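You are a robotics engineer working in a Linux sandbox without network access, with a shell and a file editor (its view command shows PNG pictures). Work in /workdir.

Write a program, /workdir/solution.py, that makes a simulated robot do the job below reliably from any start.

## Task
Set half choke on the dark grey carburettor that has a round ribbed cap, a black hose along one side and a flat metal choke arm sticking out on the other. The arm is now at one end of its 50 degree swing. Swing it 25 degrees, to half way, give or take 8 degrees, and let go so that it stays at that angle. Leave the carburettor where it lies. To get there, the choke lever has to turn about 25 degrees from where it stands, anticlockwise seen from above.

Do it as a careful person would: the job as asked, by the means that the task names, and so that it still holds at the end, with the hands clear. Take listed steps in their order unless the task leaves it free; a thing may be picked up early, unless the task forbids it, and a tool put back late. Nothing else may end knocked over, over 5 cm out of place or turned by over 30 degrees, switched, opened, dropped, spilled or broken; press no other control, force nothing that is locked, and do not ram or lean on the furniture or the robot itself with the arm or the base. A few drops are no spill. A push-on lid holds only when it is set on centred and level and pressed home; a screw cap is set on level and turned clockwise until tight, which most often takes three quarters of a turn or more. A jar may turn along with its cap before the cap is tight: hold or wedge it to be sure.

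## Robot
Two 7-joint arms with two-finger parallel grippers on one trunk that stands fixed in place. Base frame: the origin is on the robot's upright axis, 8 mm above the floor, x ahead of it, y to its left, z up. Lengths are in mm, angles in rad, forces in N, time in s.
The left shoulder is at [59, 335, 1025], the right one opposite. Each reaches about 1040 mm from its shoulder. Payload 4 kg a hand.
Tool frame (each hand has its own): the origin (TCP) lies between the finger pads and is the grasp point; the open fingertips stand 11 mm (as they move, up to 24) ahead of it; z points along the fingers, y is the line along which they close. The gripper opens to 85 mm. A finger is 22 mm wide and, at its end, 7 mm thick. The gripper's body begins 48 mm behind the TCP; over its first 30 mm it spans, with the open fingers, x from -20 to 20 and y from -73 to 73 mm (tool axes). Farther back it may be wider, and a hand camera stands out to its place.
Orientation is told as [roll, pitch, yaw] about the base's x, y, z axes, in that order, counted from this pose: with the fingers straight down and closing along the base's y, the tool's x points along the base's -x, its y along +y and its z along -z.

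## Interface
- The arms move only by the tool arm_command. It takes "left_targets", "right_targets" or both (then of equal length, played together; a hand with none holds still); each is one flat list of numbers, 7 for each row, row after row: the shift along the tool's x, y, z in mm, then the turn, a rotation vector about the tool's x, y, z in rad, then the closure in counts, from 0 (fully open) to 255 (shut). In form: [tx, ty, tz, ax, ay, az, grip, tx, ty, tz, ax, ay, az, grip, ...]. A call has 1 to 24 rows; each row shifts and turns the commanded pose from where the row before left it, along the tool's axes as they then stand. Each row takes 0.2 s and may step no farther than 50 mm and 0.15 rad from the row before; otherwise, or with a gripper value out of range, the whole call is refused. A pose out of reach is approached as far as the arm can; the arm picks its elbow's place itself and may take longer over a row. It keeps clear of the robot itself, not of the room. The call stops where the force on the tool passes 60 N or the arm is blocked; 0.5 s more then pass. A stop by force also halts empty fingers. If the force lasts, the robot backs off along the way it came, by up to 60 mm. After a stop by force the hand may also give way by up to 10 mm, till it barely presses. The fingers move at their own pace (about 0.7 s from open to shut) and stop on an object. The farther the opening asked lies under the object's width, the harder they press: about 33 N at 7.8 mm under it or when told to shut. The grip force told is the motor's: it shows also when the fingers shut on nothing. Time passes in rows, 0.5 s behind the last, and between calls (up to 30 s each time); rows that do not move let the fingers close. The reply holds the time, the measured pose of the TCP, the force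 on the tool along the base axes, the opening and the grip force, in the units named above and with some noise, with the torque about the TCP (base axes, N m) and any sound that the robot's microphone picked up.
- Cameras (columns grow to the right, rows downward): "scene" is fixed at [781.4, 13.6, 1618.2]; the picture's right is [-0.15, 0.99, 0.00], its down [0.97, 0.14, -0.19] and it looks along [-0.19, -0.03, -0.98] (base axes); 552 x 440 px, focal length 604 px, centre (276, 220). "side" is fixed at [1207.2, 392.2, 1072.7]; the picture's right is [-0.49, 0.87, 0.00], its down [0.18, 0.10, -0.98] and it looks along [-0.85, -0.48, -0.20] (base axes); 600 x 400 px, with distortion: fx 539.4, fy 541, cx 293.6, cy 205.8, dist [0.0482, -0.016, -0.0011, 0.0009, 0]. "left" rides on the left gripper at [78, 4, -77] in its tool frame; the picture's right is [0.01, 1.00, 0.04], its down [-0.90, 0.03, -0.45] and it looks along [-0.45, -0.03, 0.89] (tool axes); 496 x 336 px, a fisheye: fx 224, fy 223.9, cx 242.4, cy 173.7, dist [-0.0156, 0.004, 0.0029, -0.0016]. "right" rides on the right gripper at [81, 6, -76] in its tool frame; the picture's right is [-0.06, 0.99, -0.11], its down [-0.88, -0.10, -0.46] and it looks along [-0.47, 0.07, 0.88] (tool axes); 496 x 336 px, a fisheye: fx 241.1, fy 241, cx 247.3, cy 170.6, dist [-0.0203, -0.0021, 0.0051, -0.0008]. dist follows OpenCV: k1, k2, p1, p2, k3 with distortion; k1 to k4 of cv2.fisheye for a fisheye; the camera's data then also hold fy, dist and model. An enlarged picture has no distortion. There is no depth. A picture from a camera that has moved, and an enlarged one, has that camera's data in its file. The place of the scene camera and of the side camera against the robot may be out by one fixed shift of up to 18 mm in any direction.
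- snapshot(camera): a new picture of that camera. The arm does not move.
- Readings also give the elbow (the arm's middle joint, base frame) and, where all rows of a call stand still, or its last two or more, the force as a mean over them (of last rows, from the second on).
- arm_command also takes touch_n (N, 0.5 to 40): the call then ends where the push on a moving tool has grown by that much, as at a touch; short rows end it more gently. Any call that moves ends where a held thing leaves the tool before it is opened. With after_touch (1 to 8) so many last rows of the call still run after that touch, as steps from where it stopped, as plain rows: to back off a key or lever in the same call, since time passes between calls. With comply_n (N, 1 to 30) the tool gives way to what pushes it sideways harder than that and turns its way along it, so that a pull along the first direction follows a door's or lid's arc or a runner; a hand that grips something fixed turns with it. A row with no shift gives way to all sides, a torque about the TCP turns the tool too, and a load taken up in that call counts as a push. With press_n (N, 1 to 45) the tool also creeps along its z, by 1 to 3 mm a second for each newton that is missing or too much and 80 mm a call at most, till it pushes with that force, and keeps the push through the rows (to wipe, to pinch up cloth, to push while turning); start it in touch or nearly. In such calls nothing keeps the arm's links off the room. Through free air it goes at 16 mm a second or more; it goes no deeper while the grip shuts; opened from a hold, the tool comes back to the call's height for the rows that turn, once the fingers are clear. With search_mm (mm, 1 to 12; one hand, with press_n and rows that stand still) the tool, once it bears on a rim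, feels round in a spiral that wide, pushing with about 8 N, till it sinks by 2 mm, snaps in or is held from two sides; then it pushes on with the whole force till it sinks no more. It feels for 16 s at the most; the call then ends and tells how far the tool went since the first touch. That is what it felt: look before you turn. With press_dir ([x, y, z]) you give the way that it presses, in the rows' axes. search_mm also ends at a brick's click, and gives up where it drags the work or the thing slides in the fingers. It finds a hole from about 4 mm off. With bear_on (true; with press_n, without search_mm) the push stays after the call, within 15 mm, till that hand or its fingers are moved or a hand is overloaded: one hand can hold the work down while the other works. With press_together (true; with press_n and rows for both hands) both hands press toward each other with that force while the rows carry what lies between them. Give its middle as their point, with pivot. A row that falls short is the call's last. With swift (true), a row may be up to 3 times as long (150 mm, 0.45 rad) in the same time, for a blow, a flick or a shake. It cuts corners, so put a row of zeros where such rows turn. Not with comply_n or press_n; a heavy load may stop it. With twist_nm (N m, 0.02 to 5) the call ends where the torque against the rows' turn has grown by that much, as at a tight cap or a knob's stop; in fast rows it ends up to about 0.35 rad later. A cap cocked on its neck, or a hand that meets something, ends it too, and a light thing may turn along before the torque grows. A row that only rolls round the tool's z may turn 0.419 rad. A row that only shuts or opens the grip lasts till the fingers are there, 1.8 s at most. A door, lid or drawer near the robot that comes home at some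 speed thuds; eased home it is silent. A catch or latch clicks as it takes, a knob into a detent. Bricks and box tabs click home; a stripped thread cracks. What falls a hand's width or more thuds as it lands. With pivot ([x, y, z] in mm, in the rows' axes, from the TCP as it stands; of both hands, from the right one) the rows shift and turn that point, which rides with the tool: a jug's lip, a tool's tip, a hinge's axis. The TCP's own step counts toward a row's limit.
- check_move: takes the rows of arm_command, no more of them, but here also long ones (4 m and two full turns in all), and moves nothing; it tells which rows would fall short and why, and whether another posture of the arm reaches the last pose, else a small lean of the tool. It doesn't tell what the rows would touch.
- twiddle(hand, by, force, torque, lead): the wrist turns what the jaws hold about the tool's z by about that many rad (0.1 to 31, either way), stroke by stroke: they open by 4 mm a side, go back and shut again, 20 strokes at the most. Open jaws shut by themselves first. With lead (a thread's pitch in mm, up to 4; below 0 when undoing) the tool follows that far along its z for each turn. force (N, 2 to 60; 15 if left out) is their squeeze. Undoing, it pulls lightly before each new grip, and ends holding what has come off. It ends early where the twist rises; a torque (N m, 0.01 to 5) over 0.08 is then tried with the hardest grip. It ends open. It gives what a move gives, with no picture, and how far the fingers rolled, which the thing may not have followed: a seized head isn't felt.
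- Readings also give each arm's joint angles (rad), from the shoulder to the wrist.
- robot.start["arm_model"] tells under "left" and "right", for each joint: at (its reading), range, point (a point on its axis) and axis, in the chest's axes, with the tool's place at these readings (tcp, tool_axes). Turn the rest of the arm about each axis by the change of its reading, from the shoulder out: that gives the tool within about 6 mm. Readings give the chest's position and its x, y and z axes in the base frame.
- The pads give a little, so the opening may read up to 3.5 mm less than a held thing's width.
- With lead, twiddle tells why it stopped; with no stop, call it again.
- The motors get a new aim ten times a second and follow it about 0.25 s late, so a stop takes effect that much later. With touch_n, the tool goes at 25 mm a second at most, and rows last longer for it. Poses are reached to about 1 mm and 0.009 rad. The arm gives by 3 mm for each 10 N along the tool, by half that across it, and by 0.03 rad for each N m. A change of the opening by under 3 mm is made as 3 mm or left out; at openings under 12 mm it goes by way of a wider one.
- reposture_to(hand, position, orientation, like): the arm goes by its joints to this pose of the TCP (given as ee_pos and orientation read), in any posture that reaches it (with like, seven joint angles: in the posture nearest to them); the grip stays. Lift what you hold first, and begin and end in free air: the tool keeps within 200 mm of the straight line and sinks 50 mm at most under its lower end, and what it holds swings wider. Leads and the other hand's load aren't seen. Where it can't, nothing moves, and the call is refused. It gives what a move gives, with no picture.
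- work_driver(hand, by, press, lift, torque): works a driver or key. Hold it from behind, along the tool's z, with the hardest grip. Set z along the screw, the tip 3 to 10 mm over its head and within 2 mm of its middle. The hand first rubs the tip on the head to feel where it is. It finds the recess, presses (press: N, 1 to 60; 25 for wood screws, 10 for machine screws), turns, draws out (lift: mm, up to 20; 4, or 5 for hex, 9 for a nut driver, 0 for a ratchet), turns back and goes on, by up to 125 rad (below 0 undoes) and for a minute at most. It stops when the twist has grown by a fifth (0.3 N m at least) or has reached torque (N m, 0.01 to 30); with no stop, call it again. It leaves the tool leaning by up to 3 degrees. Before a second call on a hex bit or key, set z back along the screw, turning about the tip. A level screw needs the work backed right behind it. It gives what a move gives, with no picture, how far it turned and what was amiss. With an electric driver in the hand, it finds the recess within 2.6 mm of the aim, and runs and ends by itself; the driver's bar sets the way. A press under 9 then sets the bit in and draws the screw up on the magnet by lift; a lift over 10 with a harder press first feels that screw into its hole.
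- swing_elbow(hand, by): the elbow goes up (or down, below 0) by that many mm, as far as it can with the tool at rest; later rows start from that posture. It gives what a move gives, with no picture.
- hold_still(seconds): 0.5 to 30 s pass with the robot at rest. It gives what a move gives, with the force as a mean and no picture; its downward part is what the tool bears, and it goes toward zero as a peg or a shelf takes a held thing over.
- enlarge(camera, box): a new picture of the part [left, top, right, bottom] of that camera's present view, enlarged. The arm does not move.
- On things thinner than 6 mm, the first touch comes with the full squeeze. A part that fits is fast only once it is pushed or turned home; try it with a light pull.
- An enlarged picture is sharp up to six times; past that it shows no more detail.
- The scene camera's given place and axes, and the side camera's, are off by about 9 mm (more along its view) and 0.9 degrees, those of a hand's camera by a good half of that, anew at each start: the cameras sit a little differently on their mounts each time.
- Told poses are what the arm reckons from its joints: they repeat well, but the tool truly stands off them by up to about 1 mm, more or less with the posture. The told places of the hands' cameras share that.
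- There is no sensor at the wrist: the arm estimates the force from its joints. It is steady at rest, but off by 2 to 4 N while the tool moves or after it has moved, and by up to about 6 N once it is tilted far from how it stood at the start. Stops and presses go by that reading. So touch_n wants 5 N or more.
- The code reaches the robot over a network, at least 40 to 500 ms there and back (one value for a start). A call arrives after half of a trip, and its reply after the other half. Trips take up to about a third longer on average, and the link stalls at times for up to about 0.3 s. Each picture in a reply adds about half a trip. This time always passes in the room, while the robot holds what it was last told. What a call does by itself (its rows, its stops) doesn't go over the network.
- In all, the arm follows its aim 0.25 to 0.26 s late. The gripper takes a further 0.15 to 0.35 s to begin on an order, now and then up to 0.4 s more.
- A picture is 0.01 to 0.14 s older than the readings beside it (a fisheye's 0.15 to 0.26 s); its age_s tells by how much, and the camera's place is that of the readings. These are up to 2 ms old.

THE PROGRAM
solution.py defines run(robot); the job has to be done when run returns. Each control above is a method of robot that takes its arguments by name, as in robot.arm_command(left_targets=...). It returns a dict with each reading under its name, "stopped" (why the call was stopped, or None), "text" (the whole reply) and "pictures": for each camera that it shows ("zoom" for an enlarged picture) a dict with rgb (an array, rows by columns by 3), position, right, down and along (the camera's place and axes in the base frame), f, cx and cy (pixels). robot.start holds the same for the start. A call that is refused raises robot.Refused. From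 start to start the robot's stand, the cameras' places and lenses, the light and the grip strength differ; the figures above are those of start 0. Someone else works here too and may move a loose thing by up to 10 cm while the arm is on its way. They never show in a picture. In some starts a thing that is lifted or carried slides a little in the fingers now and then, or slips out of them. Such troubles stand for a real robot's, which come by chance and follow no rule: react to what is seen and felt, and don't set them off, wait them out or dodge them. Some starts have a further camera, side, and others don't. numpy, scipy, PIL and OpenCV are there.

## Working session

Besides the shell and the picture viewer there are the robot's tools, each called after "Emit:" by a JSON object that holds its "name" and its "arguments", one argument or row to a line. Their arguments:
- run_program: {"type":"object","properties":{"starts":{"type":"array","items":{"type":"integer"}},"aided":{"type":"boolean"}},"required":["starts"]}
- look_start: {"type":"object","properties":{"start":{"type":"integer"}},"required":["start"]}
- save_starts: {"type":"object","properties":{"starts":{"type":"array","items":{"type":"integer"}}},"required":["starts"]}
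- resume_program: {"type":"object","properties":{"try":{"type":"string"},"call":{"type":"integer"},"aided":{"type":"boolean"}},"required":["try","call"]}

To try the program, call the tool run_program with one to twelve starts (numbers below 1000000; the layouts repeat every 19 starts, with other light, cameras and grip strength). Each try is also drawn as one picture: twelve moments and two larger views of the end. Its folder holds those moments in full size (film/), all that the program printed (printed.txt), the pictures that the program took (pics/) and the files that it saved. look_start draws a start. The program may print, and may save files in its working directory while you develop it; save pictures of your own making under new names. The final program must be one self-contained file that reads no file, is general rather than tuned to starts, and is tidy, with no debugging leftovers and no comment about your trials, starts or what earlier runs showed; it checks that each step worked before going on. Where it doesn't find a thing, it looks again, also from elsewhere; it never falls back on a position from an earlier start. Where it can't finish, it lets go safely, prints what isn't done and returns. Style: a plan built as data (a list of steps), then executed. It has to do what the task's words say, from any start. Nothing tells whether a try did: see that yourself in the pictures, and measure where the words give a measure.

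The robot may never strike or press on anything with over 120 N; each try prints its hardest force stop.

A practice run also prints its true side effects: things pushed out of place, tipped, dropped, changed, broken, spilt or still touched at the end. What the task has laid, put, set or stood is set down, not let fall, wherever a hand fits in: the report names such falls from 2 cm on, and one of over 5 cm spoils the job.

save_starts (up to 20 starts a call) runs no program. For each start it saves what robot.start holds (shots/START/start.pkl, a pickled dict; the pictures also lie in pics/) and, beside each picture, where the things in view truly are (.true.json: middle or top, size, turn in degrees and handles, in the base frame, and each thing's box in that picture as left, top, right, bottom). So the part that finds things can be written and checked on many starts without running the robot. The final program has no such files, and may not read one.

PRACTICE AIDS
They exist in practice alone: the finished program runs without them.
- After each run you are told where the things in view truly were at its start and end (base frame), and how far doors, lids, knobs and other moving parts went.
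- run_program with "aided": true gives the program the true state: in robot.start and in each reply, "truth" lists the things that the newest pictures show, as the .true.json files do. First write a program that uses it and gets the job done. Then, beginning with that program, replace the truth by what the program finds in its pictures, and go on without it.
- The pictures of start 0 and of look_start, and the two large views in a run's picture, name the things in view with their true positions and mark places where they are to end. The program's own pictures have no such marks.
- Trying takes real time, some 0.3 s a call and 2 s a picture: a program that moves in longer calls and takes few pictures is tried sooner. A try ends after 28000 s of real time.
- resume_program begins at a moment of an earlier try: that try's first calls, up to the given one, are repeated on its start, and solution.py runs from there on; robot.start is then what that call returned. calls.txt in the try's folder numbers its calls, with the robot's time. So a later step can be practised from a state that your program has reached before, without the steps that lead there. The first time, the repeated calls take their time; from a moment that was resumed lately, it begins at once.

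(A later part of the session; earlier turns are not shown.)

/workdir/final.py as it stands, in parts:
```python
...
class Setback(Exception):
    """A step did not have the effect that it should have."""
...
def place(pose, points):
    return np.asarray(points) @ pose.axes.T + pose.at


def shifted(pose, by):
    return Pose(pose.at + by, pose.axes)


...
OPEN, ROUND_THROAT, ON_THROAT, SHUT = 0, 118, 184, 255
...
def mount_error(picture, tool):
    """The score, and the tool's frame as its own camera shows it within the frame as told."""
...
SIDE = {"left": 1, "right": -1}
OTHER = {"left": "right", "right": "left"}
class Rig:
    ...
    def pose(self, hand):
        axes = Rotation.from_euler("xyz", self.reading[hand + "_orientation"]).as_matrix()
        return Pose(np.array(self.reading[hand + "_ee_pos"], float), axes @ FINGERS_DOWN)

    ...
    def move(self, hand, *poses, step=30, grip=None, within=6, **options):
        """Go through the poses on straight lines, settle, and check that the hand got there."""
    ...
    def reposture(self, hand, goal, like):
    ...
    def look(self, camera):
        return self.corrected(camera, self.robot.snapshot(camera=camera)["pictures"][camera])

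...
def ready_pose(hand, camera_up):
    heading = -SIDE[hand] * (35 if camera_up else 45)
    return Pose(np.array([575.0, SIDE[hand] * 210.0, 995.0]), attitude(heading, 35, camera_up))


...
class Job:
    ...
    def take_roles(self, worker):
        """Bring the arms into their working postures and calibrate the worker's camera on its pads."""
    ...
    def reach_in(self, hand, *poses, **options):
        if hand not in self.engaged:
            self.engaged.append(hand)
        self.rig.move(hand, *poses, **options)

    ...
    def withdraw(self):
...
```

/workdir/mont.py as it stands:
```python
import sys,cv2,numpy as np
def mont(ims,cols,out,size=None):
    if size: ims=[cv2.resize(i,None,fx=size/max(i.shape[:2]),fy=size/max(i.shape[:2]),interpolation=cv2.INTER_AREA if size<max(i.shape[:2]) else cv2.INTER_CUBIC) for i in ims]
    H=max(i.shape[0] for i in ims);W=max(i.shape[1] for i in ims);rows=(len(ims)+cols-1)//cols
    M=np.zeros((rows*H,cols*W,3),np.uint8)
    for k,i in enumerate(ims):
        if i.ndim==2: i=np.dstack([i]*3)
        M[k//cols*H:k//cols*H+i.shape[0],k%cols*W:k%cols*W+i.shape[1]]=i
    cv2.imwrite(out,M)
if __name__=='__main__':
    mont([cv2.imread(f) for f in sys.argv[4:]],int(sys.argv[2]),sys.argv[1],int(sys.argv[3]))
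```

```bash
cd /workdir && sed -n '1,26p;/^# -* where the hands go/,$p' final.py; awk 'length>104' final.py; python3 -m pyflakes final.py 2>&1 | head
```

```text
"""Set half choke on the carburettor.

One hand steadies the loose carburettor by the outside of its throat, clear of the choke plate
within. The other swings the choke arm with its shut fingertips and measures the arm's angle
against the body with its camera after each stroke. Lengths are in mm, angles in degrees.
"""
from collections import namedtuple
from itertools import product

import cv2
import numpy as np
from scipy.spatial.transform import Rotation

HALF_CHOKE = 25.0
FULL_SWING = 50.0
AIM_WITHIN = 2.5
ACCEPT_WITHIN = 5.5
ATTEMPTS = 4
STROKES = 5

Pose = namedtuple("Pose", "at axes")
Outline = namedtuple("Outline", "point tangent radius bright")


class Setback(Exception):
    """A step did not have the effect that it should have."""
# ---------------------------------------------------------------- where the hands go

EASY_STRETCH, FULL_STRETCH = 685.0, 722.0
REACHABLE = (np.array([780.0, 0.0, 830.0]), (300, 460, 120))
LOOKOUTS = [(690, 150, 1010), (680, -120, 1010), (760, 0, 1010), (720, 330, 1010)]
READY_JOINTS = {True: [-0.1, 0.4, -0.3, 1.8, -0.3, 0.4, 0.7],
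                False: [-0.1, 0.4, -0.3, 1.8, -0.4, 0.5, -2.2]}


def attitude(heading, lean, camera_up=True):
    """Tool axes with the fingers leaning from the vertical toward a heading, closing level."""
    return turn(heading) @ turn(-lean, (0, 1, 0)) @ turn(180 * camera_up) @ FINGERS_DOWN


def ready_pose(hand, camera_up):
    heading = -SIDE[hand] * (35 if camera_up else 45)
    return Pose(np.array([575.0, SIDE[hand] * 210.0, 995.0]), attitude(heading, 35, camera_up))


def lookout_pose(rig, hand, at):
    """A pose at this place with the camera on top, leaning no more than the reach asks."""
    heading = bearing(at - rig.shoulder[hand]) - SIDE[hand] * 15
    for back, lean in product(range(0, 200, 20), range(40, 61, 5)):
        pose = Pose(at - turn(heading) @ (back, 0, 0), attitude(heading, lean))
        if rig.stretch(hand, [pose]) < EASY_STRETCH + 15:
            return pose
    raise Setback("the place to look from is out of reach")


def stroke_pose(body, axes, angle, sense, gap=0.0):
    """The pose at which the shut fingers stand gap behind the arm at this angle."""
    arm = Pose(body.at, body.axes @ turn(angle))
    way = arm.axes @ ARM_WAY
    onward = sense * np.cross(UP, way)
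    lowest_edge = axes @ (-FINGER_HALF_WIDTH, 0, FINGER_LENGTH)
    at = body.at + STROKE_RADIUS * way - STROKE_DEPTH * UP - lowest_edge
    points, drift = (place(arm, ARM.point) - at) @ axes, -onward @ axes + 1e-9
    touches = []
    for middle, half in FINGER_BOXES:
        passes = np.sort([(middle - half - points) / drift, (middle + half - points) / drift], axis=0)
        enters, leaves = passes[0].max(axis=1), passes[1].min(axis=1)
        touches += list(enters[enters < leaves])
    return Pose(at + (min(touches) - gap) * onward, axes)


def reading_pose(body, axes):
    """The pose from which the camera sees the choke arm beyond the shut fingertips."""
    tip = place(body, turn(HALF_CHOKE) @ ARM_WAY * 42)
    return Pose(tip - axes @ BEYOND_FINGERS, axes)


def holding_pose(body, axes):
    """The pose at which the fingertips stand on both sides of the throat, below its rim."""
    lowest_edge = place(body, THROAT) - HOLD_DEPTH * UP + 3 * unit(axes[:, 2] * (1, 1, 0))
    return Pose(lowest_edge - axes @ (FINGER_HALF_WIDTH, 0, FINGER_LENGTH), axes)


def room_to_body(body, pose):
    points = (place(body, np.vstack([BODY.point, FLANK.point])) - pose.at) @ pose.axes
    fingers = [np.linalg.norm(np.maximum(abs(points - middle) - half, 0), axis=1).min()
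               for middle, half in FINGER_BOXES]
    hand = np.linalg.norm(points[:, None] - HAND_BALLS[2:, :3], axis=2) - HAND_BALLS[2:, 3]
    return min(*fingers, hand.min())


def room_between(one, other):
    middles, radii = HAND_BALLS[:, :3], HAND_BALLS[:, 3]
    distances = np.linalg.norm(place(one, middles)[:, None] - place(other, middles), axis=2)
    return (distances - radii[:, None] - radii).min()


def choose_attitudes(rig, worker, body):
    """Tool axes for the working and the holding hand: in reach, clear of the body and each other."""
    def strain(hand, poses, lean):
        stretch = rig.stretch(hand, poses)
        if stretch > FULL_STRETCH:
            return np.inf
        return (max(stretch - EASY_STRETCH, 0) / 12) ** 2 + ((lean - 40) / 12) ** 2

    holder, working, holding = OTHER[worker], [], []
    for inward, lean in product(range(-10, 71, 5), range(35, 71, 5)):
        heading = bearing(body.at - rig.shoulder[worker]) - SIDE[worker] * inward
        axes = attitude(heading, lean)
        poses = [stroke_pose(body, axes, 0, 1, gap=5), stroke_pose(body, axes, HALF_CHOKE + 5, 1)]
        room = min(room_to_body(body, pose) for pose in poses)
        poses += [shifted(pose, 25 * UP) for pose in poses] + [reading_pose(body, axes)]
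        cost = strain(worker, poses, lean) + ((inward - 15) / 20) ** 2 + max(6 - room, 0) ** 2
        if np.isfinite(cost) and room > 2:
            working.append((cost, poses))
        heading = bearing(body.at - rig.shoulder[holder]) - SIDE[holder] * inward
        pose = holding_pose(body, attitude(heading, lean, camera_up=False))
        poses = [pose, shifted(pose, 25 * UP)]
        cost = strain(holder, poses, lean) + ((inward - 30) / 20) ** 2
        if np.isfinite(cost) and inward >= 0 and lean <= 60:
            holding.append((cost, poses))
    pairs = []
    for (work_cost, work), (hold_cost, hold) in product(working, holding):
        room = min(room_between(pose, hold[0]) for pose in work[1:])
        if room > 8:
            cost = work_cost + hold_cost + (max(30 - room, 0) / 5) ** 2
            pairs.append((cost, work[0].axes, hold[0].axes))
    if not pairs:
        raise Setback("the two hands can't reach the carburettor together")
    return min(pairs, key=lambda pair: pair[0])[1:]


# ---------------------------------------------------------------- the job

class Job:
    """What is known of the carburettor, and the steps of the plan."""

    def __init__(self, robot):
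        self.rig = Rig(robot)
        self.worker = self.holder = None
        self.work_axes = None
        self.body = self.angle = None
        self.engaged = []

    def locate(self, camera, centre, spread):
        """Look for the carburettor within centre +- spread. Gives its enlarged picture, or None."""
        picture = self.rig.look(camera)
        for score, pose in search(picture, centre, spread, 8)[:3]:
            if score > 0.2:
                zoom = self.rig.zoom(camera, picture, place(pose, MIDDLE), 70)
                score, pose = search(zoom, place(pose, THROAT), (30, 30, spread[2]), 1)[0]
                if score > 0.45:
                    self.body = pose
                    return zoom
        return None

    def take_roles(self, worker):
        """Bring the arms into their working postures and calibrate the worker's camera on its pads."""
        rig = self.rig
        if worker != self.worker:
            self.withdraw()
            for hand in (worker, OTHER[worker]):
                rig.reposture(hand, ready_pose(hand, hand == worker), READY_JOINTS[hand == worker])
            self.worker, self.holder = worker, OTHER[worker]
        for offset in ((0, 0, 0), (70, 0, 0), (40, SIDE[worker] * 80, 30)):
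            if worker not in rig.mount:
                rig.move(worker, shifted(ready_pose(worker, True), offset), grip=OPEN)
                picture, tool = rig.look(worker), rig.pose(worker)
                score, error = mount_error(rig.zoom(worker, picture, place(tool, (11, 0, -9)), 68), tool)
                if score > 0.6:
                    rig.mount[worker] = error
        if worker not in rig.mount:
            raise Setback("the hand camera does not show its own fingers")

    def reach_in(self, hand, *poses, **options):
        if hand not in self.engaged:
            self.engaged.append(hand)
        self.rig.move(hand, *poses, **options)

    def look_from_above(self, height, spread):
        """Stand the open working hand over the carburettor and locate it, following it if it moved."""
        for _ in range(3):
            before = self.body
            over = place(before, (0, 8, height))
            self.reach_in(self.worker, lookout_pose(self.rig, self.worker, over), grip=OPEN)
            zoom = self.locate(self.worker, place(before, THROAT), spread)
            if zoom is None:
                raise Setback("the hand camera does not show the carburettor where it was")
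            if np.linalg.norm((self.body.at - before.at)[:2]) < 0.25 * height:
                return zoom
        raise Setback("the carburettor does not lie still")

    def read_free_choke(self):
        """Measure the body's pose and the arm's angle from above, with no hand on the carburettor."""
        for height in (58, 90):
            zoom = self.look_from_above(height, (150, 150, 15))
            self.angle = choke_angle(zoom, self.body)
            if self.angle is not None:
                return
        raise Setback("the choke arm can't be made out")

    def read_held_choke(self):
        """Measure the body's pose and the arm's angle from beside the holding hand."""
        rig, hand, before = self.rig, self.worker, self.body
        for rise in (0, 35):
            rig.move(hand, shifted(reading_pose(before, self.work_axes), rise * UP), step=15)
            zoom = rig.zoom(hand, rig.look(hand), place(before, (15, 3, 0)), 62)
            score, body = track(zoom, before)
            if score > 0.24 and abs(body.at[2] - before.at[2]) < 4:
                self.body, self.angle = body, choke_angle(zoom, body)
                if self.angle is not None:
                    return
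        raise Setback("the carburettor and its choke arm are no longer seen where they were")

    def stroke(self, goal, sense):
        """Dip the shut fingers behind the arm, sweep them round its pivot, and lift them out."""
        rig, hand = self.rig, self.worker

        def behind(angle, gap=0.0):
            return stroke_pose(self.body, self.work_axes, angle, sense, gap)

        entry, leave = behind(self.angle, gap=5), behind(goal, gap=7)
        arc = np.linspace(self.angle, goal, int(abs(goal - self.angle) / 2) + 2)
        rig.move(hand, shifted(entry, 25 * UP), step=20, grip=SHUT)
        rig.move(hand, entry, step=5, within=3, touch_n=8)
        self.angle = None
        rig.move(hand, *map(behind, arc), step=2, within=10)
        rig.move(hand, leave, step=3)
        rig.move(hand, shifted(leave, 25 * UP), step=12)

    def find_carburettor(self):
        if self.locate("scene", *REACHABLE):
            return
        self.take_roles(self.worker or "left")
        for x, y, z in LOOKOUTS:
            at = np.array([x, SIDE[self.worker] * y, z], float)
            self.reach_in(self.worker, lookout_pose(self.rig, self.worker, at), grip=OPEN)
            if self.locate(self.worker, *REACHABLE):
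                return
        raise Setback("no camera shows the carburettor")

    def ready_hands(self):
        arm_way = self.body.axes @ turn(HALF_CHOKE / 2) @ ARM_WAY
        self.take_roles("left" if arm_way[1] > 0 else "right")

    def inspect(self):
        self.look_from_above(135, (170, 170, 70))
        self.read_free_choke()

    def steady_body(self):
        rig, hand = self.rig, self.holder
        self.work_axes, hold_axes = choose_attitudes(rig, self.worker, self.body)
        hold = holding_pose(self.body, hold_axes)
        rig.move(self.worker, reading_pose(self.body, self.work_axes), grip=SHUT)
        way_in = shifted(hold, 30 * UP - 50 * hold.axes[:, 2])
        self.reach_in(hand, way_in, shifted(hold, 25 * UP), grip=ROUND_THROAT)
        self.read_held_choke()
        if apart(hold, holding_pose(self.body, hold.axes))[0] > 3.5:
            raise Setback("the carburettor has moved")
        rig.move(hand, hold, step=5, within=3, touch_n=8)
        rig.move(hand, hold, grip=ON_THROAT)
        if abs(rig.width(hand) - 2 * RIM_OUTER) > 4:
            raise Setback("the fingers did not close on the throat")

    def swing_choke(self):
        """Stroke the arm toward half way, allowing for how far it lagged behind the last stroke."""
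        lag = {1: 0.0, -1: 0.0}
        self.read_held_choke()
        for _ in range(STROKES):
            if abs(self.angle - HALF_CHOKE) <= AIM_WITHIN:
                return
            before = self.body
            sense = 1 if self.angle < HALF_CHOKE else -1
            goal = HALF_CHOKE + sense * lag[sense]
            self.stroke(goal, sense)
            self.read_held_choke()
            lag[sense] = np.clip(sense * (goal - self.angle), -AIM_WITHIN, 14)
            if apart(before, self.body)[1] > 4:
                raise Setback("the carburettor turned in the holding hand")
        if abs(self.angle - HALF_CHOKE) > ACCEPT_WITHIN:
            raise Setback("the choke arm does not follow the fingers")

    def let_go(self):
        self.retire(self.holder)

    def check_choke(self):
        self.read_free_choke()
        if abs(self.angle - HALF_CHOKE) > ACCEPT_WITHIN:
            raise Setback("the choke arm did not stay at half way")

    def clear_hands(self):
        self.withdraw()
        if self.engaged:
            raise Setback("a hand is still near the carburettor")

    def retire(self, hand):
        """Release what a hand holds, lift it clear and take it back to its ready pose."""
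        rig = self.rig
        if rig.grip[hand] == ON_THROAT:
            rig.move(hand, rig.aim[hand], grip=ROUND_THROAT, within=20)
        rise = 0 if self.body is None else self.body.at[2] + 60 - rig.aim[hand].at[2]
        if rise > 0:
            rig.move(hand, shifted(rig.aim[hand], rise * UP), step=6, within=20)
        back = shifted(rig.aim[hand], -50 * rig.aim[hand].axes[:, 2])
        rig.move(hand, back, ready_pose(hand, hand == self.worker), within=30)
        rig.aim[hand] = rig.pose(hand)
        self.engaged.remove(hand)

    def withdraw(self):
        for hand in self.engaged * 2:
            try:
                if hand in self.engaged:
                    self.retire(hand)
            except (Setback, self.rig.robot.Refused) as trouble:
                print(f"Withdrawing the {hand} hand: {trouble}")


PLAN = [
    ("find the carburettor", Job.find_carburettor),
    ("ready the hands", Job.ready_hands),
    ("inspect the carburettor from close by", Job.inspect),
    ("steady its body", Job.steady_body),
    ("swing the choke arm to half way", Job.swing_choke),
    ("let go", Job.let_go),
    ("check that the choke arm stays", Job.check_choke),
    ("take the hands clear", Job.clear_hands),
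]


def run(robot):
    job = Job(robot)
    for _ in range(ATTEMPTS):
        try:
            for name, step in PLAN:
                step(job)
        except Exception as trouble:
            print(f"Could not {name}: {trouble}")
            job.withdraw()
        else:
            print(f"Half choke is set: the arm stands at {job.angle:.1f} degrees.")
            return
    seen = "its angle is not known" if job.angle is None else f"last seen at {job.angle:.1f} degrees"
    print(f"Not done: the choke arm is not confirmed at half way ({seen}).")
            self.reading = self.robot.arm_command(**{hand + "_targets": part.ravel().tolist()}, **options)
                score, error = mount_error(rig.zoom(worker, picture, place(tool, (11, 0, -9)), 68), tool)
python3.13: No module named pyflakes
```

```bash
cd /workdir && cp final.py final_v3.py && python3 - <<'E'
s=open('final.py').read()
def rep(a,b):
    global s
    assert s.count(a)==1,a
    s=s.replace(a,b)
def between(a,b,new):
    global s
    i=s.index(a); j=s.index(b,i) if b else len(s)
    s=s[:i]+new+s[j:]
rep('''            self.reading = self.robot.arm_command(**{hand + "_targets": part.ravel().tolist()}, **options)
''','''            targets = {hand + "_targets": part.ravel().tolist()}
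            self.reading = self.robot.arm_command(**targets, **options)
''')
between('EASY_STRETCH, FULL_STRETCH =','def attitude','''# The wrist's distance from the shoulder.
EASY_STRETCH, FULL_STRETCH = 685.0, 722.0
# The space that is searched (middle, half size), and places for a hand camera to search it from.
REACHABLE = (np.array([780.0, 0.0, 830.0]), (300, 460, 120))
LOOKOUTS = [(690, 150, 1010), (680, -120, 1010), (760, 0, 1010), (720, 330, 1010)]
# Postures that leave every joint room, with the hand's camera on top and underneath.
WORKING_JOINTS = [-0.1, 0.4, -0.3, 1.8, -0.3, 0.4, 0.7]
HOLDING_JOINTS = [-0.1, 0.4, -0.3, 1.8, -0.4, 0.5, -2.2]


''')
between('    def take_roles','    def reach_in','''    def take_roles(self, worker):
        """Bring the arms into their postures, with the working hand's camera calibrated."""
        holder = OTHER[worker]
        if worker != self.worker:
            self.withdraw()
            self.rig.reposture(worker, ready_pose(worker, camera_up=True), WORKING_JOINTS)
            self.rig.reposture(holder, ready_pose(holder, camera_up=False), HOLDING_JOINTS)
            self.worker, self.holder = worker, holder
        if worker not in self.rig.mount:
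            self.calibrate(worker)

    def calibrate(self, hand):
        """Find how the hand's camera sits on its bracket from where it shows the open pads."""
        rig = self.rig
        for offset in ((0, 0, 0), (70, 0, 0), (40, SIDE[hand] * 80, 30)):
            rig.move(hand, shifted(ready_pose(hand, camera_up=True), offset), grip=OPEN)
            tool = rig.pose(hand)
            zoom = rig.zoom(hand, rig.look(hand), place(tool, (11, 0, -9)), 68)
            score, error = mount_error(zoom, tool)
            if score > 0.6:
                rig.mount[hand] = error
                return
        raise Setback("the hand camera does not show its own fingers")

''')
rep('''    def reach_in(self, hand, *poses, **options):
''','''    def reach_in(self, hand, *poses, **options):
        """Move a hand over the bench, and note that it has to be withdrawn."""
''')
rep('''    def withdraw(self):
''','''    def withdraw(self):
        """Retire every hand that is over the bench; one that is held up gets a second go."""
''')
open('final.py','w').write(s)
E
cp final.py solution.py && python3 - <<'E'
import ast,re
s=open('/workdir/solution.py').read();t=ast.parse(s)
names=[n.name for n in ast.walk(t) if isinstance(n,(ast.FunctionDef,ast.ClassDef))]+[x.id for n in t.body if isinstance(n,ast.Assign) for g in n.targets for x in ast.walk(g) if isinstance(x,ast.Name)]
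print('unused:',[n for n in names if len(re.findall(r'\b'+n+r'\b',s))<2], 'longest line',max(map(len,s.splitlines())), 'lines',len(s.splitlines()))
print(re.findall(r'truth|open\(|pickle|harness',s))
E
```

```text
unused: ['run'] longest line 104 lines 728
[]
```

Emit:
{"name": "run_program", "arguments": {
  "starts": [1900,1901,1902,1903,1904,1905,1906,1907,1908,1909]
}}

```text
start 1900: the program ran to its end; ended at 93 s after 39 calls; force stops 0; side effects: none; picture: runs/018_start1900/film.png
truly, at the start (base frame, mm): choke lever middle [809.0, -1.0, 830.0], turned to 0.0 degrees (shut 0.0, open 50.0); ribbed carburettor cap middle [777.0, -40.0, 804.0], turned -86.0 degrees
truly, at the end (base frame, mm): choke lever middle [801.0, -2.0, 830.0], turned to 23.7 degrees (shut 0.0, open 50.0); ribbed carburettor cap middle [778.0, -42.0, 804.0], turned -85.0 degrees; idle screw middle [805.0, -67.0, 812.0], turned to 0.0 degrees (shut 0.0, open 720.0); choke plate middle [841.0, -38.0, 829.0], turned to 40.3 degrees (shut 0.0, open 85.0); slide in the throat middle [831.0, -38.0, 804.0], slid to 0.0 (shut 0.0, open 1.0); lever-choke carburettor middle [834.0, -35.0, 808.0], turned -85.0 degrees; wire brush middle [893.0, 317.0, 792.0], turned -66.0 degrees
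truly, parts that move: choke lever turns from 0 (shut) to 50 (open) degrees: 0 at the start, 0 to 23.7 on the way, 23.7 at the end; choke plate turns from 0 (shut) to 85 (open) degrees: 0 at the start, 0 to 40.3 on the way, 40.3 at the end; idle screw turns from 0 (shut) to 720 (open) degrees: 0 at the start, 0 to 0 on the way, 0 at the end; slide in the throat slides from 0 (shut) to 1 (open) mm: 0 at the start, 0 to 0 on the way, 0 at the end
Half choke is set: the arm stands at 24.2 degrees.

start 1901: the program ran to its end; ended at 82 s after 39 calls; force stops 0; side effects: none; picture: runs/018_start1901/film.png
truly, at the start (base frame, mm): choke lever middle [808.0, -89.0, 846.0], turned to 0.0 degrees (shut 0.0, open 50.0); idle screw middle [793.0, -153.0, 828.0], turned to 0.0 degrees (shut 0.0, open 720.0); ribbed carburettor cap middle [771.0, -123.0, 820.0], turned -94.0 degrees; choke plate middle [833.0, -130.0, 845.0], turned to 0.0 degrees (shut 0.0, open 85.0); slide in the throat middle [823.0, -128.0, 820.0], slid to 0.0 (shut 0.0, open 1.0); wire brush middle [887.0, 261.0, 809.0], turned -110.0 degrees; lever-choke carburettor middle [827.0, -125.0, 824.0], turned -94.0 degrees
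truly, at the end (base frame, mm): choke lever middle [799.0, -88.0, 846.0], turned to 26.0 degrees (shut 0.0, open 50.0); ribbed carburettor cap middle [771.0, -123.0, 820.0], turned -94.0 degrees; idle screw middle [793.0, -153.0, 829.0], turned to 0.0 degrees (shut 0.0, open 720.0); choke plate middle [833.0, -130.0, 845.0], turned to 44.2 degrees (shut 0.0, open 85.0); slide in the throat middle [823.0, -128.0, 820.0], slid to 0.0 (shut 0.0, open 1.0); lever-choke carburettor middle [827.0, -125.0, 824.0], turned -94.0 degrees; wire brush middle [887.0, 261.0, 809.0], turned -110.0 degrees
truly, parts that move: choke lever turns from 0 (shut) to 50 (open) degrees: 0 at the start, 0 to 26 on the way, 26 at the end; idle screw turns from 0 (shut) to 720 (open) degrees: 0 at the start, 0 to 0 on the way, 0 at the end; choke plate turns from 0 (shut) to 85 (open) degrees: 0 at the start, 0 to 44.2 on the way, 44.2 at the end; slide in the throat slides from 0 (shut) to 1 (open) mm: 0 at the start, 0 to 0 on the way, 0 at the end
Half choke is set: the arm stands at 26.4 degrees.

start 1902: the program ran to its end; ended at 89 s after 39 calls; force stops 0; side effects: none; picture: runs/018_start1902/film.png
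truly, at the start (base frame, mm): choke lever middle [807.0, 63.0, 833.0], turned to 0.0 degrees (shut 0.0, open 50.0); ribbed carburettor cap middle [777.0, 23.0, 808.0], turned -83.0 degrees; idle screw middle [804.0, -2.0, 816.0], turned to 0.0 degrees (shut 0.0, open 720.0); choke plate middle [839.0, 28.0, 833.0], turned to 0.0 degrees (shut 0.0, open 85.0); slide in the throat middle [829.0, 27.0, 808.0], slid to 0.0 (shut 0.0, open 1.0); lever-choke carburettor middle [832.0, 31.0, 812.0], turned -83.0 degrees; wire brush middle [844.0, 366.0, 796.0], turned -39.0 degrees
truly, at the end (base frame, mm): choke lever middle [797.0, 62.0, 833.0], turned to 26.1 degrees (shut 0.0, open 50.0); ribbed carburettor cap middle [777.0, 22.0, 808.0], turned -83.0 degrees; idle screw middle [805.0, -3.0, 816.0], turned to 0.0 degrees (shut 0.0, open 720.0); choke plate middle [839.0, 28.0, 833.0], turned to 44.4 degrees (shut 0.0, open 85.0); slide in the throat middle [830.0, 27.0, 808.0], slid to 0.0 (shut 0.0, open 1.0); lever-choke carburettor middle [833.0, 31.0, 812.0], turned -83.0 degrees; wire brush middle [844.0, 366.0, 796.0], turned -39.0 degrees
truly, parts that move: choke lever turns from 0 (shut) to 50 (open) degrees: 0 at the start, 0 to 26.1 on the way, 26.1 at the end; idle screw turns from 0 (shut) to 720 (open) degrees: 0 at the start, 0 to 0 on the way, 0 at the end; choke plate turns from 0 (shut) to 85 (open) degrees: 0 at the start, 0 to 44.4 on the way, 44.4 at the end; slide in the throat slides from 0 (shut) to 1 (open) mm: 0 at the start, 0 to 0 on the way, 0 at the end
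Half choke is set: the arm stands at 26.2 degrees.

start 1903: the program ran to its end; ended at 95 s after 39 calls; force stops 0; side effects: none; picture: runs/018_start1903/film.png
truly, at the start (base frame, mm): choke lever middle [746.0, 81.0, 837.0], turned to 0.0 degrees (shut 0.0, open 50.0); wire brush middle [746.0, 408.0, 800.0], turned -83.0 degrees; idle screw middle [743.0, 15.0, 819.0], turned to 0.0 degrees (shut 0.0, open 720.0); ribbed carburettor cap middle [716.0, 40.0, 811.0], turned -83.0 degrees; choke plate middle [778.0, 46.0, 836.0], turned to 0.0 degrees (shut 0.0, open 85.0); slide in the throat middle [768.0, 45.0, 811.0], slid to 0.0 (shut 0.0, open 1.0); lever-choke carburettor middle [771.0, 49.0, 815.0], turned -83.0 degrees; small cleaning brush middle [883.0, 486.0, 788.0], turned -92.0 degrees
truly, at the end (base frame, mm): choke lever middle [735.0, 80.0, 837.0], turned to 26.1 degrees (shut 0.0, open 50.0); ribbed carburettor cap middle [715.0, 41.0, 811.0], turned -83.0 degrees; choke plate middle [777.0, 46.0, 836.0], turned to 44.4 degrees (shut 0.0, open 85.0); wire brush middle [746.0, 408.0, 800.0], turned -83.0 degrees; idle screw middle [742.0, 16.0, 820.0], turned to 0.0 degrees (shut 0.0, open 720.0); slide in the throat middle [767.0, 45.0, 811.0], slid to 0.0 (shut 0.0, open 1.0); lever-choke carburettor middle [770.0, 49.0, 815.0], turned -83.0 degrees
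truly, parts that move: choke lever turns from 0 (shut) to 50 (open) degrees: 0 at the start, 0 to 26.1 on the way, 26.1 at the end; idle screw turns from 0 (shut) to 720 (open) degrees: 0 at the start, 0 to 0 on the way, 0 at the end; choke plate turns from 0 (shut) to 85 (open) degrees: 0 at the start, 0 to 44.4 on the way, 44.4 at the end; slide in the throat slides from 0 (shut) to 1 (open) mm: 0 at the start, 0 to 0 on the way, 0 at the end
Half choke is set: the arm stands at 26.4 degrees.

start 1904: the program ran to its end; ended at 79 s after 39 calls; force stops 0; side effects: none; picture: runs/018_start1904/film.png
truly, at the start (base frame, mm): choke lever middle [799.0, -22.0, 828.0], turned to 0.0 degrees (shut 0.0, open 50.0); ribbed carburettor cap middle [765.0, -59.0, 802.0], turned -89.0 degrees; idle screw middle [789.0, -87.0, 810.0], turned to 0.0 degrees (shut 0.0, open 720.0); choke plate middle [827.0, -60.0, 827.0], turned to 0.0 degrees (shut 0.0, open 85.0); slide in the throat middle [817.0, -60.0, 802.0], slid to 0.0 (shut 0.0, open 1.0); lever-choke carburettor middle [821.0, -56.0, 806.0], turned -89.0 degrees
truly, at the end (base frame, mm): choke lever middle [789.0, -22.0, 828.0], turned to 25.7 degrees (shut 0.0, open 50.0); idle screw middle [789.0, -87.0, 811.0], turned to 0.0 degrees (shut 0.0, open 720.0); ribbed carburettor cap middle [764.0, -59.0, 802.0], turned -89.0 degrees; choke plate middle [827.0, -60.0, 827.0], turned to 43.8 degrees (shut 0.0, open 85.0); slide in the throat middle [817.0, -60.0, 802.0], slid to 0.0 (shut 0.0, open 1.0); lever-choke carburettor middle [820.0, -56.0, 806.0], turned -89.0 degrees; wire brush middle [902.0, 278.0, 791.0], turned -63.0 degrees
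truly, parts that move: choke lever turns from 0 (shut) to 50 (open) degrees: 0 at the start, 0 to 25.7 on the way, 25.7 at the end; idle screw turns from 0 (shut) to 720 (open) degrees: 0 at the start, 0 to 0 on the way, 0 at the end; choke plate turns from 0 (shut) to 85 (open) degrees: 0 at the start, 0 to 43.8 on the way, 43.8 at the end; slide in the throat slides from 0 (shut) to 1 (open) mm: 0 at the start, 0 to 0 on the way, 0 at the end
Half choke is set: the arm stands at 26.0 degrees.

start 1905: the program ran to its end; ended at 84 s after 39 calls; force stops 0; side effects: none; picture: runs/018_start1905/film.png
truly, at the start (base frame, mm): choke lever middle [796.0, 38.0, 841.0], turned to 0.0 degrees (shut 0.0, open 50.0); wire brush middle [819.0, 390.0, 804.0], turned -105.0 degrees; ribbed carburettor cap middle [765.0, -2.0, 816.0], turned -84.0 degrees; idle screw middle [793.0, -27.0, 824.0], turned to 0.0 degrees (shut 0.0, open 720.0); choke plate middle [828.0, 2.0, 841.0], turned to 0.0 degrees (shut 0.0, open 85.0)
truly, at the end (base frame, mm): choke lever middle [787.0, 37.0, 841.0], turned to 24.7 degrees (shut 0.0, open 50.0); idle screw middle [793.0, -27.0, 824.0], turned to 0.0 degrees (shut 0.0, open 720.0); ribbed carburettor cap middle [765.0, -2.0, 816.0], turned -84.0 degrees; wire brush middle [819.0, 390.0, 804.0], turned -105.0 degrees; choke plate middle [828.0, 2.0, 841.0], turned to 41.9 degrees (shut 0.0, open 85.0); slide in the throat middle [818.0, 2.0, 816.0], slid to 0.0 (shut 0.0, open 1.0); lever-choke carburettor middle [821.0, 6.0, 820.0], turned -84.0 degrees
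truly, parts that move: choke lever turns from 0 (shut) to 50 (open) degrees: 0 at the start, 0 to 24.7 on the way, 24.7 at the end; idle screw turns from 0 (shut) to 720 (open) degrees: 0 at the start, 0 to 0 on the way, 0 at the end; choke plate turns from 0 (shut) to 85 (open) degrees: 0 at the start, 0 to 41.9 on the way, 41.9 at the end; slide in the throat slides from 0 (shut) to 1 (open) mm: 0 at the start, 0 to 0 on the way, 0 at the end
Half choke is set: the arm stands at 25.4 degrees.

start 1906: the program ran to its end; ended at 86 s after 39 calls; force stops 0; side effects: none; picture: runs/018_start1906/film.png
truly, at the start (base frame, mm): choke lever middle [749.0, 26.0, 840.0], turned to 0.0 degrees (shut 0.0, open 50.0); wire brush middle [786.0, 349.0, 803.0], turned -111.0 degrees; ribbed carburettor cap middle [717.0, -12.0, 815.0], turned -86.0 degrees; idle screw middle [743.0, -39.0, 823.0], turned to 0.0 degrees (shut 0.0, open 720.0); choke plate middle [779.0, -10.0, 840.0], turned to 0.0 degrees (shut 0.0, open 85.0); slide in the throat middle [769.0, -10.0, 815.0], slid to 0.0 (shut 0.0, open 1.0); lever-choke carburettor middle [772.0, -7.0, 819.0], turned -86.0 degrees
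truly, at the end (base frame, mm): choke lever middle [740.0, 26.0, 840.0], turned to 26.1 degrees (shut 0.0, open 50.0); idle screw middle [743.0, -39.0, 823.0], turned to 0.0 degrees (shut 0.0, open 720.0); wire brush middle [786.0, 349.0, 803.0], turned -111.0 degrees; ribbed carburettor cap middle [717.0, -12.0, 815.0], turned -86.0 degrees; choke plate middle [779.0, -10.0, 840.0], turned to 44.3 degrees (shut 0.0, open 85.0); slide in the throat middle [770.0, -10.0, 815.0], slid to 0.0 (shut 0.0, open 1.0); lever-choke carburettor middle [773.0, -7.0, 819.0], turned -86.0 degrees; small cleaning brush middle [909.0, 386.0, 791.0], turned -70.0 degrees
truly, parts that move: choke lever turns from 0 (shut) to 50 (open) degrees: 0 at the start, 0 to 26.1 on the way, 26.1 at the end; idle screw turns from 0 (shut) to 720 (open) degrees: 0 at the start, 0 to 0 on the way, 0 at the end; choke plate turns from 0 (shut) to 85 (open) degrees: 0 at the start, 0 to 44.3 on the way, 44.3 at the end; slide in the throat slides from 0 (shut) to 1 (open) mm: 0 at the start, 0 to 0 on the way, 0 at the end
Half choke is set: the arm stands at 26.4 degrees.

start 1907: the program ran to its end; ended at 81 s after 39 calls; force stops 0; side effects: none; picture: runs/018_start1907/film.png
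truly, at the start (base frame, mm): choke lever middle [788.0, -40.0, 846.0], turned to 0.0 degrees (shut 0.0, open 50.0); wire brush middle [851.0, 270.0, 809.0], turned -65.0 degrees; ribbed carburettor cap middle [754.0, -76.0, 821.0], turned -90.0 degrees; idle screw middle [779.0, -104.0, 829.0], turned to 0.0 degrees (shut 0.0, open 720.0)
truly, at the end (base frame, mm): choke lever middle [778.0, -39.0, 846.0], turned to 26.8 degrees (shut 0.0, open 50.0); ribbed carburettor cap middle [754.0, -76.0, 821.0], turned -90.0 degrees; idle screw middle [778.0, -104.0, 829.0], turned to 0.0 degrees (shut 0.0, open 720.0); choke plate middle [816.0, -78.0, 846.0], turned to 45.5 degrees (shut 0.0, open 85.0); slide in the throat middle [807.0, -77.0, 821.0], slid to 0.0 (shut 0.0, open 1.0); lever-choke carburettor middle [810.0, -74.0, 825.0], turned -90.0 degrees; wire brush middle [851.0, 270.0, 809.0], turned -65.0 degrees
truly, parts that move: choke lever turns from 0 (shut) to 50 (open) degrees: 0 at the start, 0 to 26.8 on the way, 26.8 at the end; idle screw turns from 0 (shut) to 720 (open) degrees: 0 at the start, 0 to 0 on the way, 0 at the end; choke plate turns from 0 (shut) to 85 (open) degrees: 0 at the start, 0 to 45.5 on the way, 45.5 at the end; slide in the throat slides from 0 (shut) to 1 (open) mm: 0 at the start, 0 to 0 on the way, 0 at the end
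Half choke is set: the arm stands at 27.2 degrees.

start 1908: the program ran to its end; ended at 91 s after 39 calls; force stops 0; side effects: none; picture: runs/018_start1908/film.png
truly, at the start (base frame, mm): choke lever middle [759.0, 41.0, 827.0], turned to 0.0 degrees (shut 0.0, open 50.0); wire brush middle [859.0, 412.0, 790.0], turned -79.0 degrees; ribbed carburettor cap middle [725.0, 4.0, 802.0], turned -89.0 degrees; idle screw middle [750.0, -24.0, 810.0], turned to 0.0 degrees (shut 0.0, open 720.0); choke plate middle [788.0, 3.0, 827.0], turned to 0.0 degrees (shut 0.0, open 85.0); slide in the throat middle [778.0, 3.0, 802.0], slid to 0.0 (shut 0.0, open 1.0); small cleaning brush middle [944.0, 415.0, 779.0], turned -89.0 degrees; lever-choke carburettor middle [781.0, 7.0, 806.0], turned -89.0 degrees
truly, at the end (base frame, mm): choke lever middle [750.0, 41.0, 827.0], turned to 25.3 degrees (shut 0.0, open 50.0); idle screw middle [750.0, -24.0, 810.0], turned to 0.0 degrees (shut 0.0, open 720.0); ribbed carburettor cap middle [725.0, 4.0, 802.0], turned -89.0 degrees; choke plate middle [787.0, 3.0, 827.0], turned to 43.0 degrees (shut 0.0, open 85.0); slide in the throat middle [778.0, 3.0, 802.0], slid to 0.0 (shut 0.0, open 1.0); lever-choke carburettor middle [781.0, 7.0, 806.0], turned -89.0 degrees; wire brush middle [859.0, 412.0, 790.0], turned -79.0 degrees
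truly, parts that move: choke lever turns from 0 (shut) to 50 (open) degrees: 0 at the start, 0 to 25.3 on the way, 25.3 at the end; idle screw turns from 0 (shut) to 720 (open) degrees: 0 at the start, 0 to 0 on the way, 0 at the end; choke plate turns from 0 (shut) to 85 (open) degrees: 0 at the start, 0 to 43 on the way, 43 at the end; slide in the throat slides from 0 (shut) to 1 (open) mm: 0 at the start, 0 to 0 on the way, 0 at the end
Half choke is set: the arm stands at 25.8 degrees.

start 1909: the program ran to its end; ended at 88 s after 39 calls; force stops 0; side effects: none; picture: runs/018_start1909/film.png
truly, at the start (base frame, mm): choke lever middle [778.0, 37.0, 847.0], turned to 0.0 degrees (shut 0.0, open 50.0); ribbed carburettor cap middle [745.0, -1.0, 822.0], turned -89.0 degrees; idle screw middle [770.0, -28.0, 830.0], turned to 0.0 degrees (shut 0.0, open 720.0); choke plate middle [807.0, -1.0, 847.0], turned to 0.0 degrees (shut 0.0, open 85.0); slide in the throat middle [797.0, -1.0, 822.0], slid to 0.0 (shut 0.0, open 1.0); lever-choke carburettor middle [800.0, 2.0, 826.0], turned -89.0 degrees; wire brush middle [826.0, 365.0, 810.0], turned -121.0 degrees
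truly, at the end (base frame, mm): choke lever middle [769.0, 37.0, 847.0], turned to 23.8 degrees (shut 0.0, open 50.0); idle screw middle [770.0, -28.0, 830.0], turned to 0.0 degrees (shut 0.0, open 720.0); ribbed carburettor cap middle [745.0, -1.0, 822.0], turned -89.0 degrees; wire brush middle [826.0, 365.0, 810.0], turned -121.0 degrees; choke plate middle [807.0, -1.0, 847.0], turned to 40.5 degrees (shut 0.0, open 85.0); slide in the throat middle [797.0, -1.0, 822.0], slid to 0.0 (shut 0.0, open 1.0); lever-choke carburettor middle [800.0, 2.0, 826.0], turned -89.0 degrees
truly, parts that move: choke lever turns from 0 (shut) to 50 (open) degrees: 0 at the start, 0 to 23.8 on the way, 23.8 at the end; idle screw turns from 0 (shut) to 720 (open) degrees: 0 at the start, 0 to 0 on the way, 0 at the end; choke plate turns from 0 (shut) to 85 (open) degrees: 0 at the start, 0 to 40.5 on the way, 40.5 at the end; slide in the throat slides from 0 (shut) to 1 (open) mm: 0 at the start, 0 to 0 on the way, 0 at the end
Half choke is set: the arm stands at 24.6 degrees.
```

```bash
cd /workdir && python3 mont.py my/m.png 6 250 $(for s in $(seq 1900 1909); do ls runs/018_start$s/pics/*zoom.png | tail -1; done) runs/018_start1900/pics/000_scene.png $(ls runs/018_start1900/film/*.png | tail -1)
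```

```text
(no output)
```

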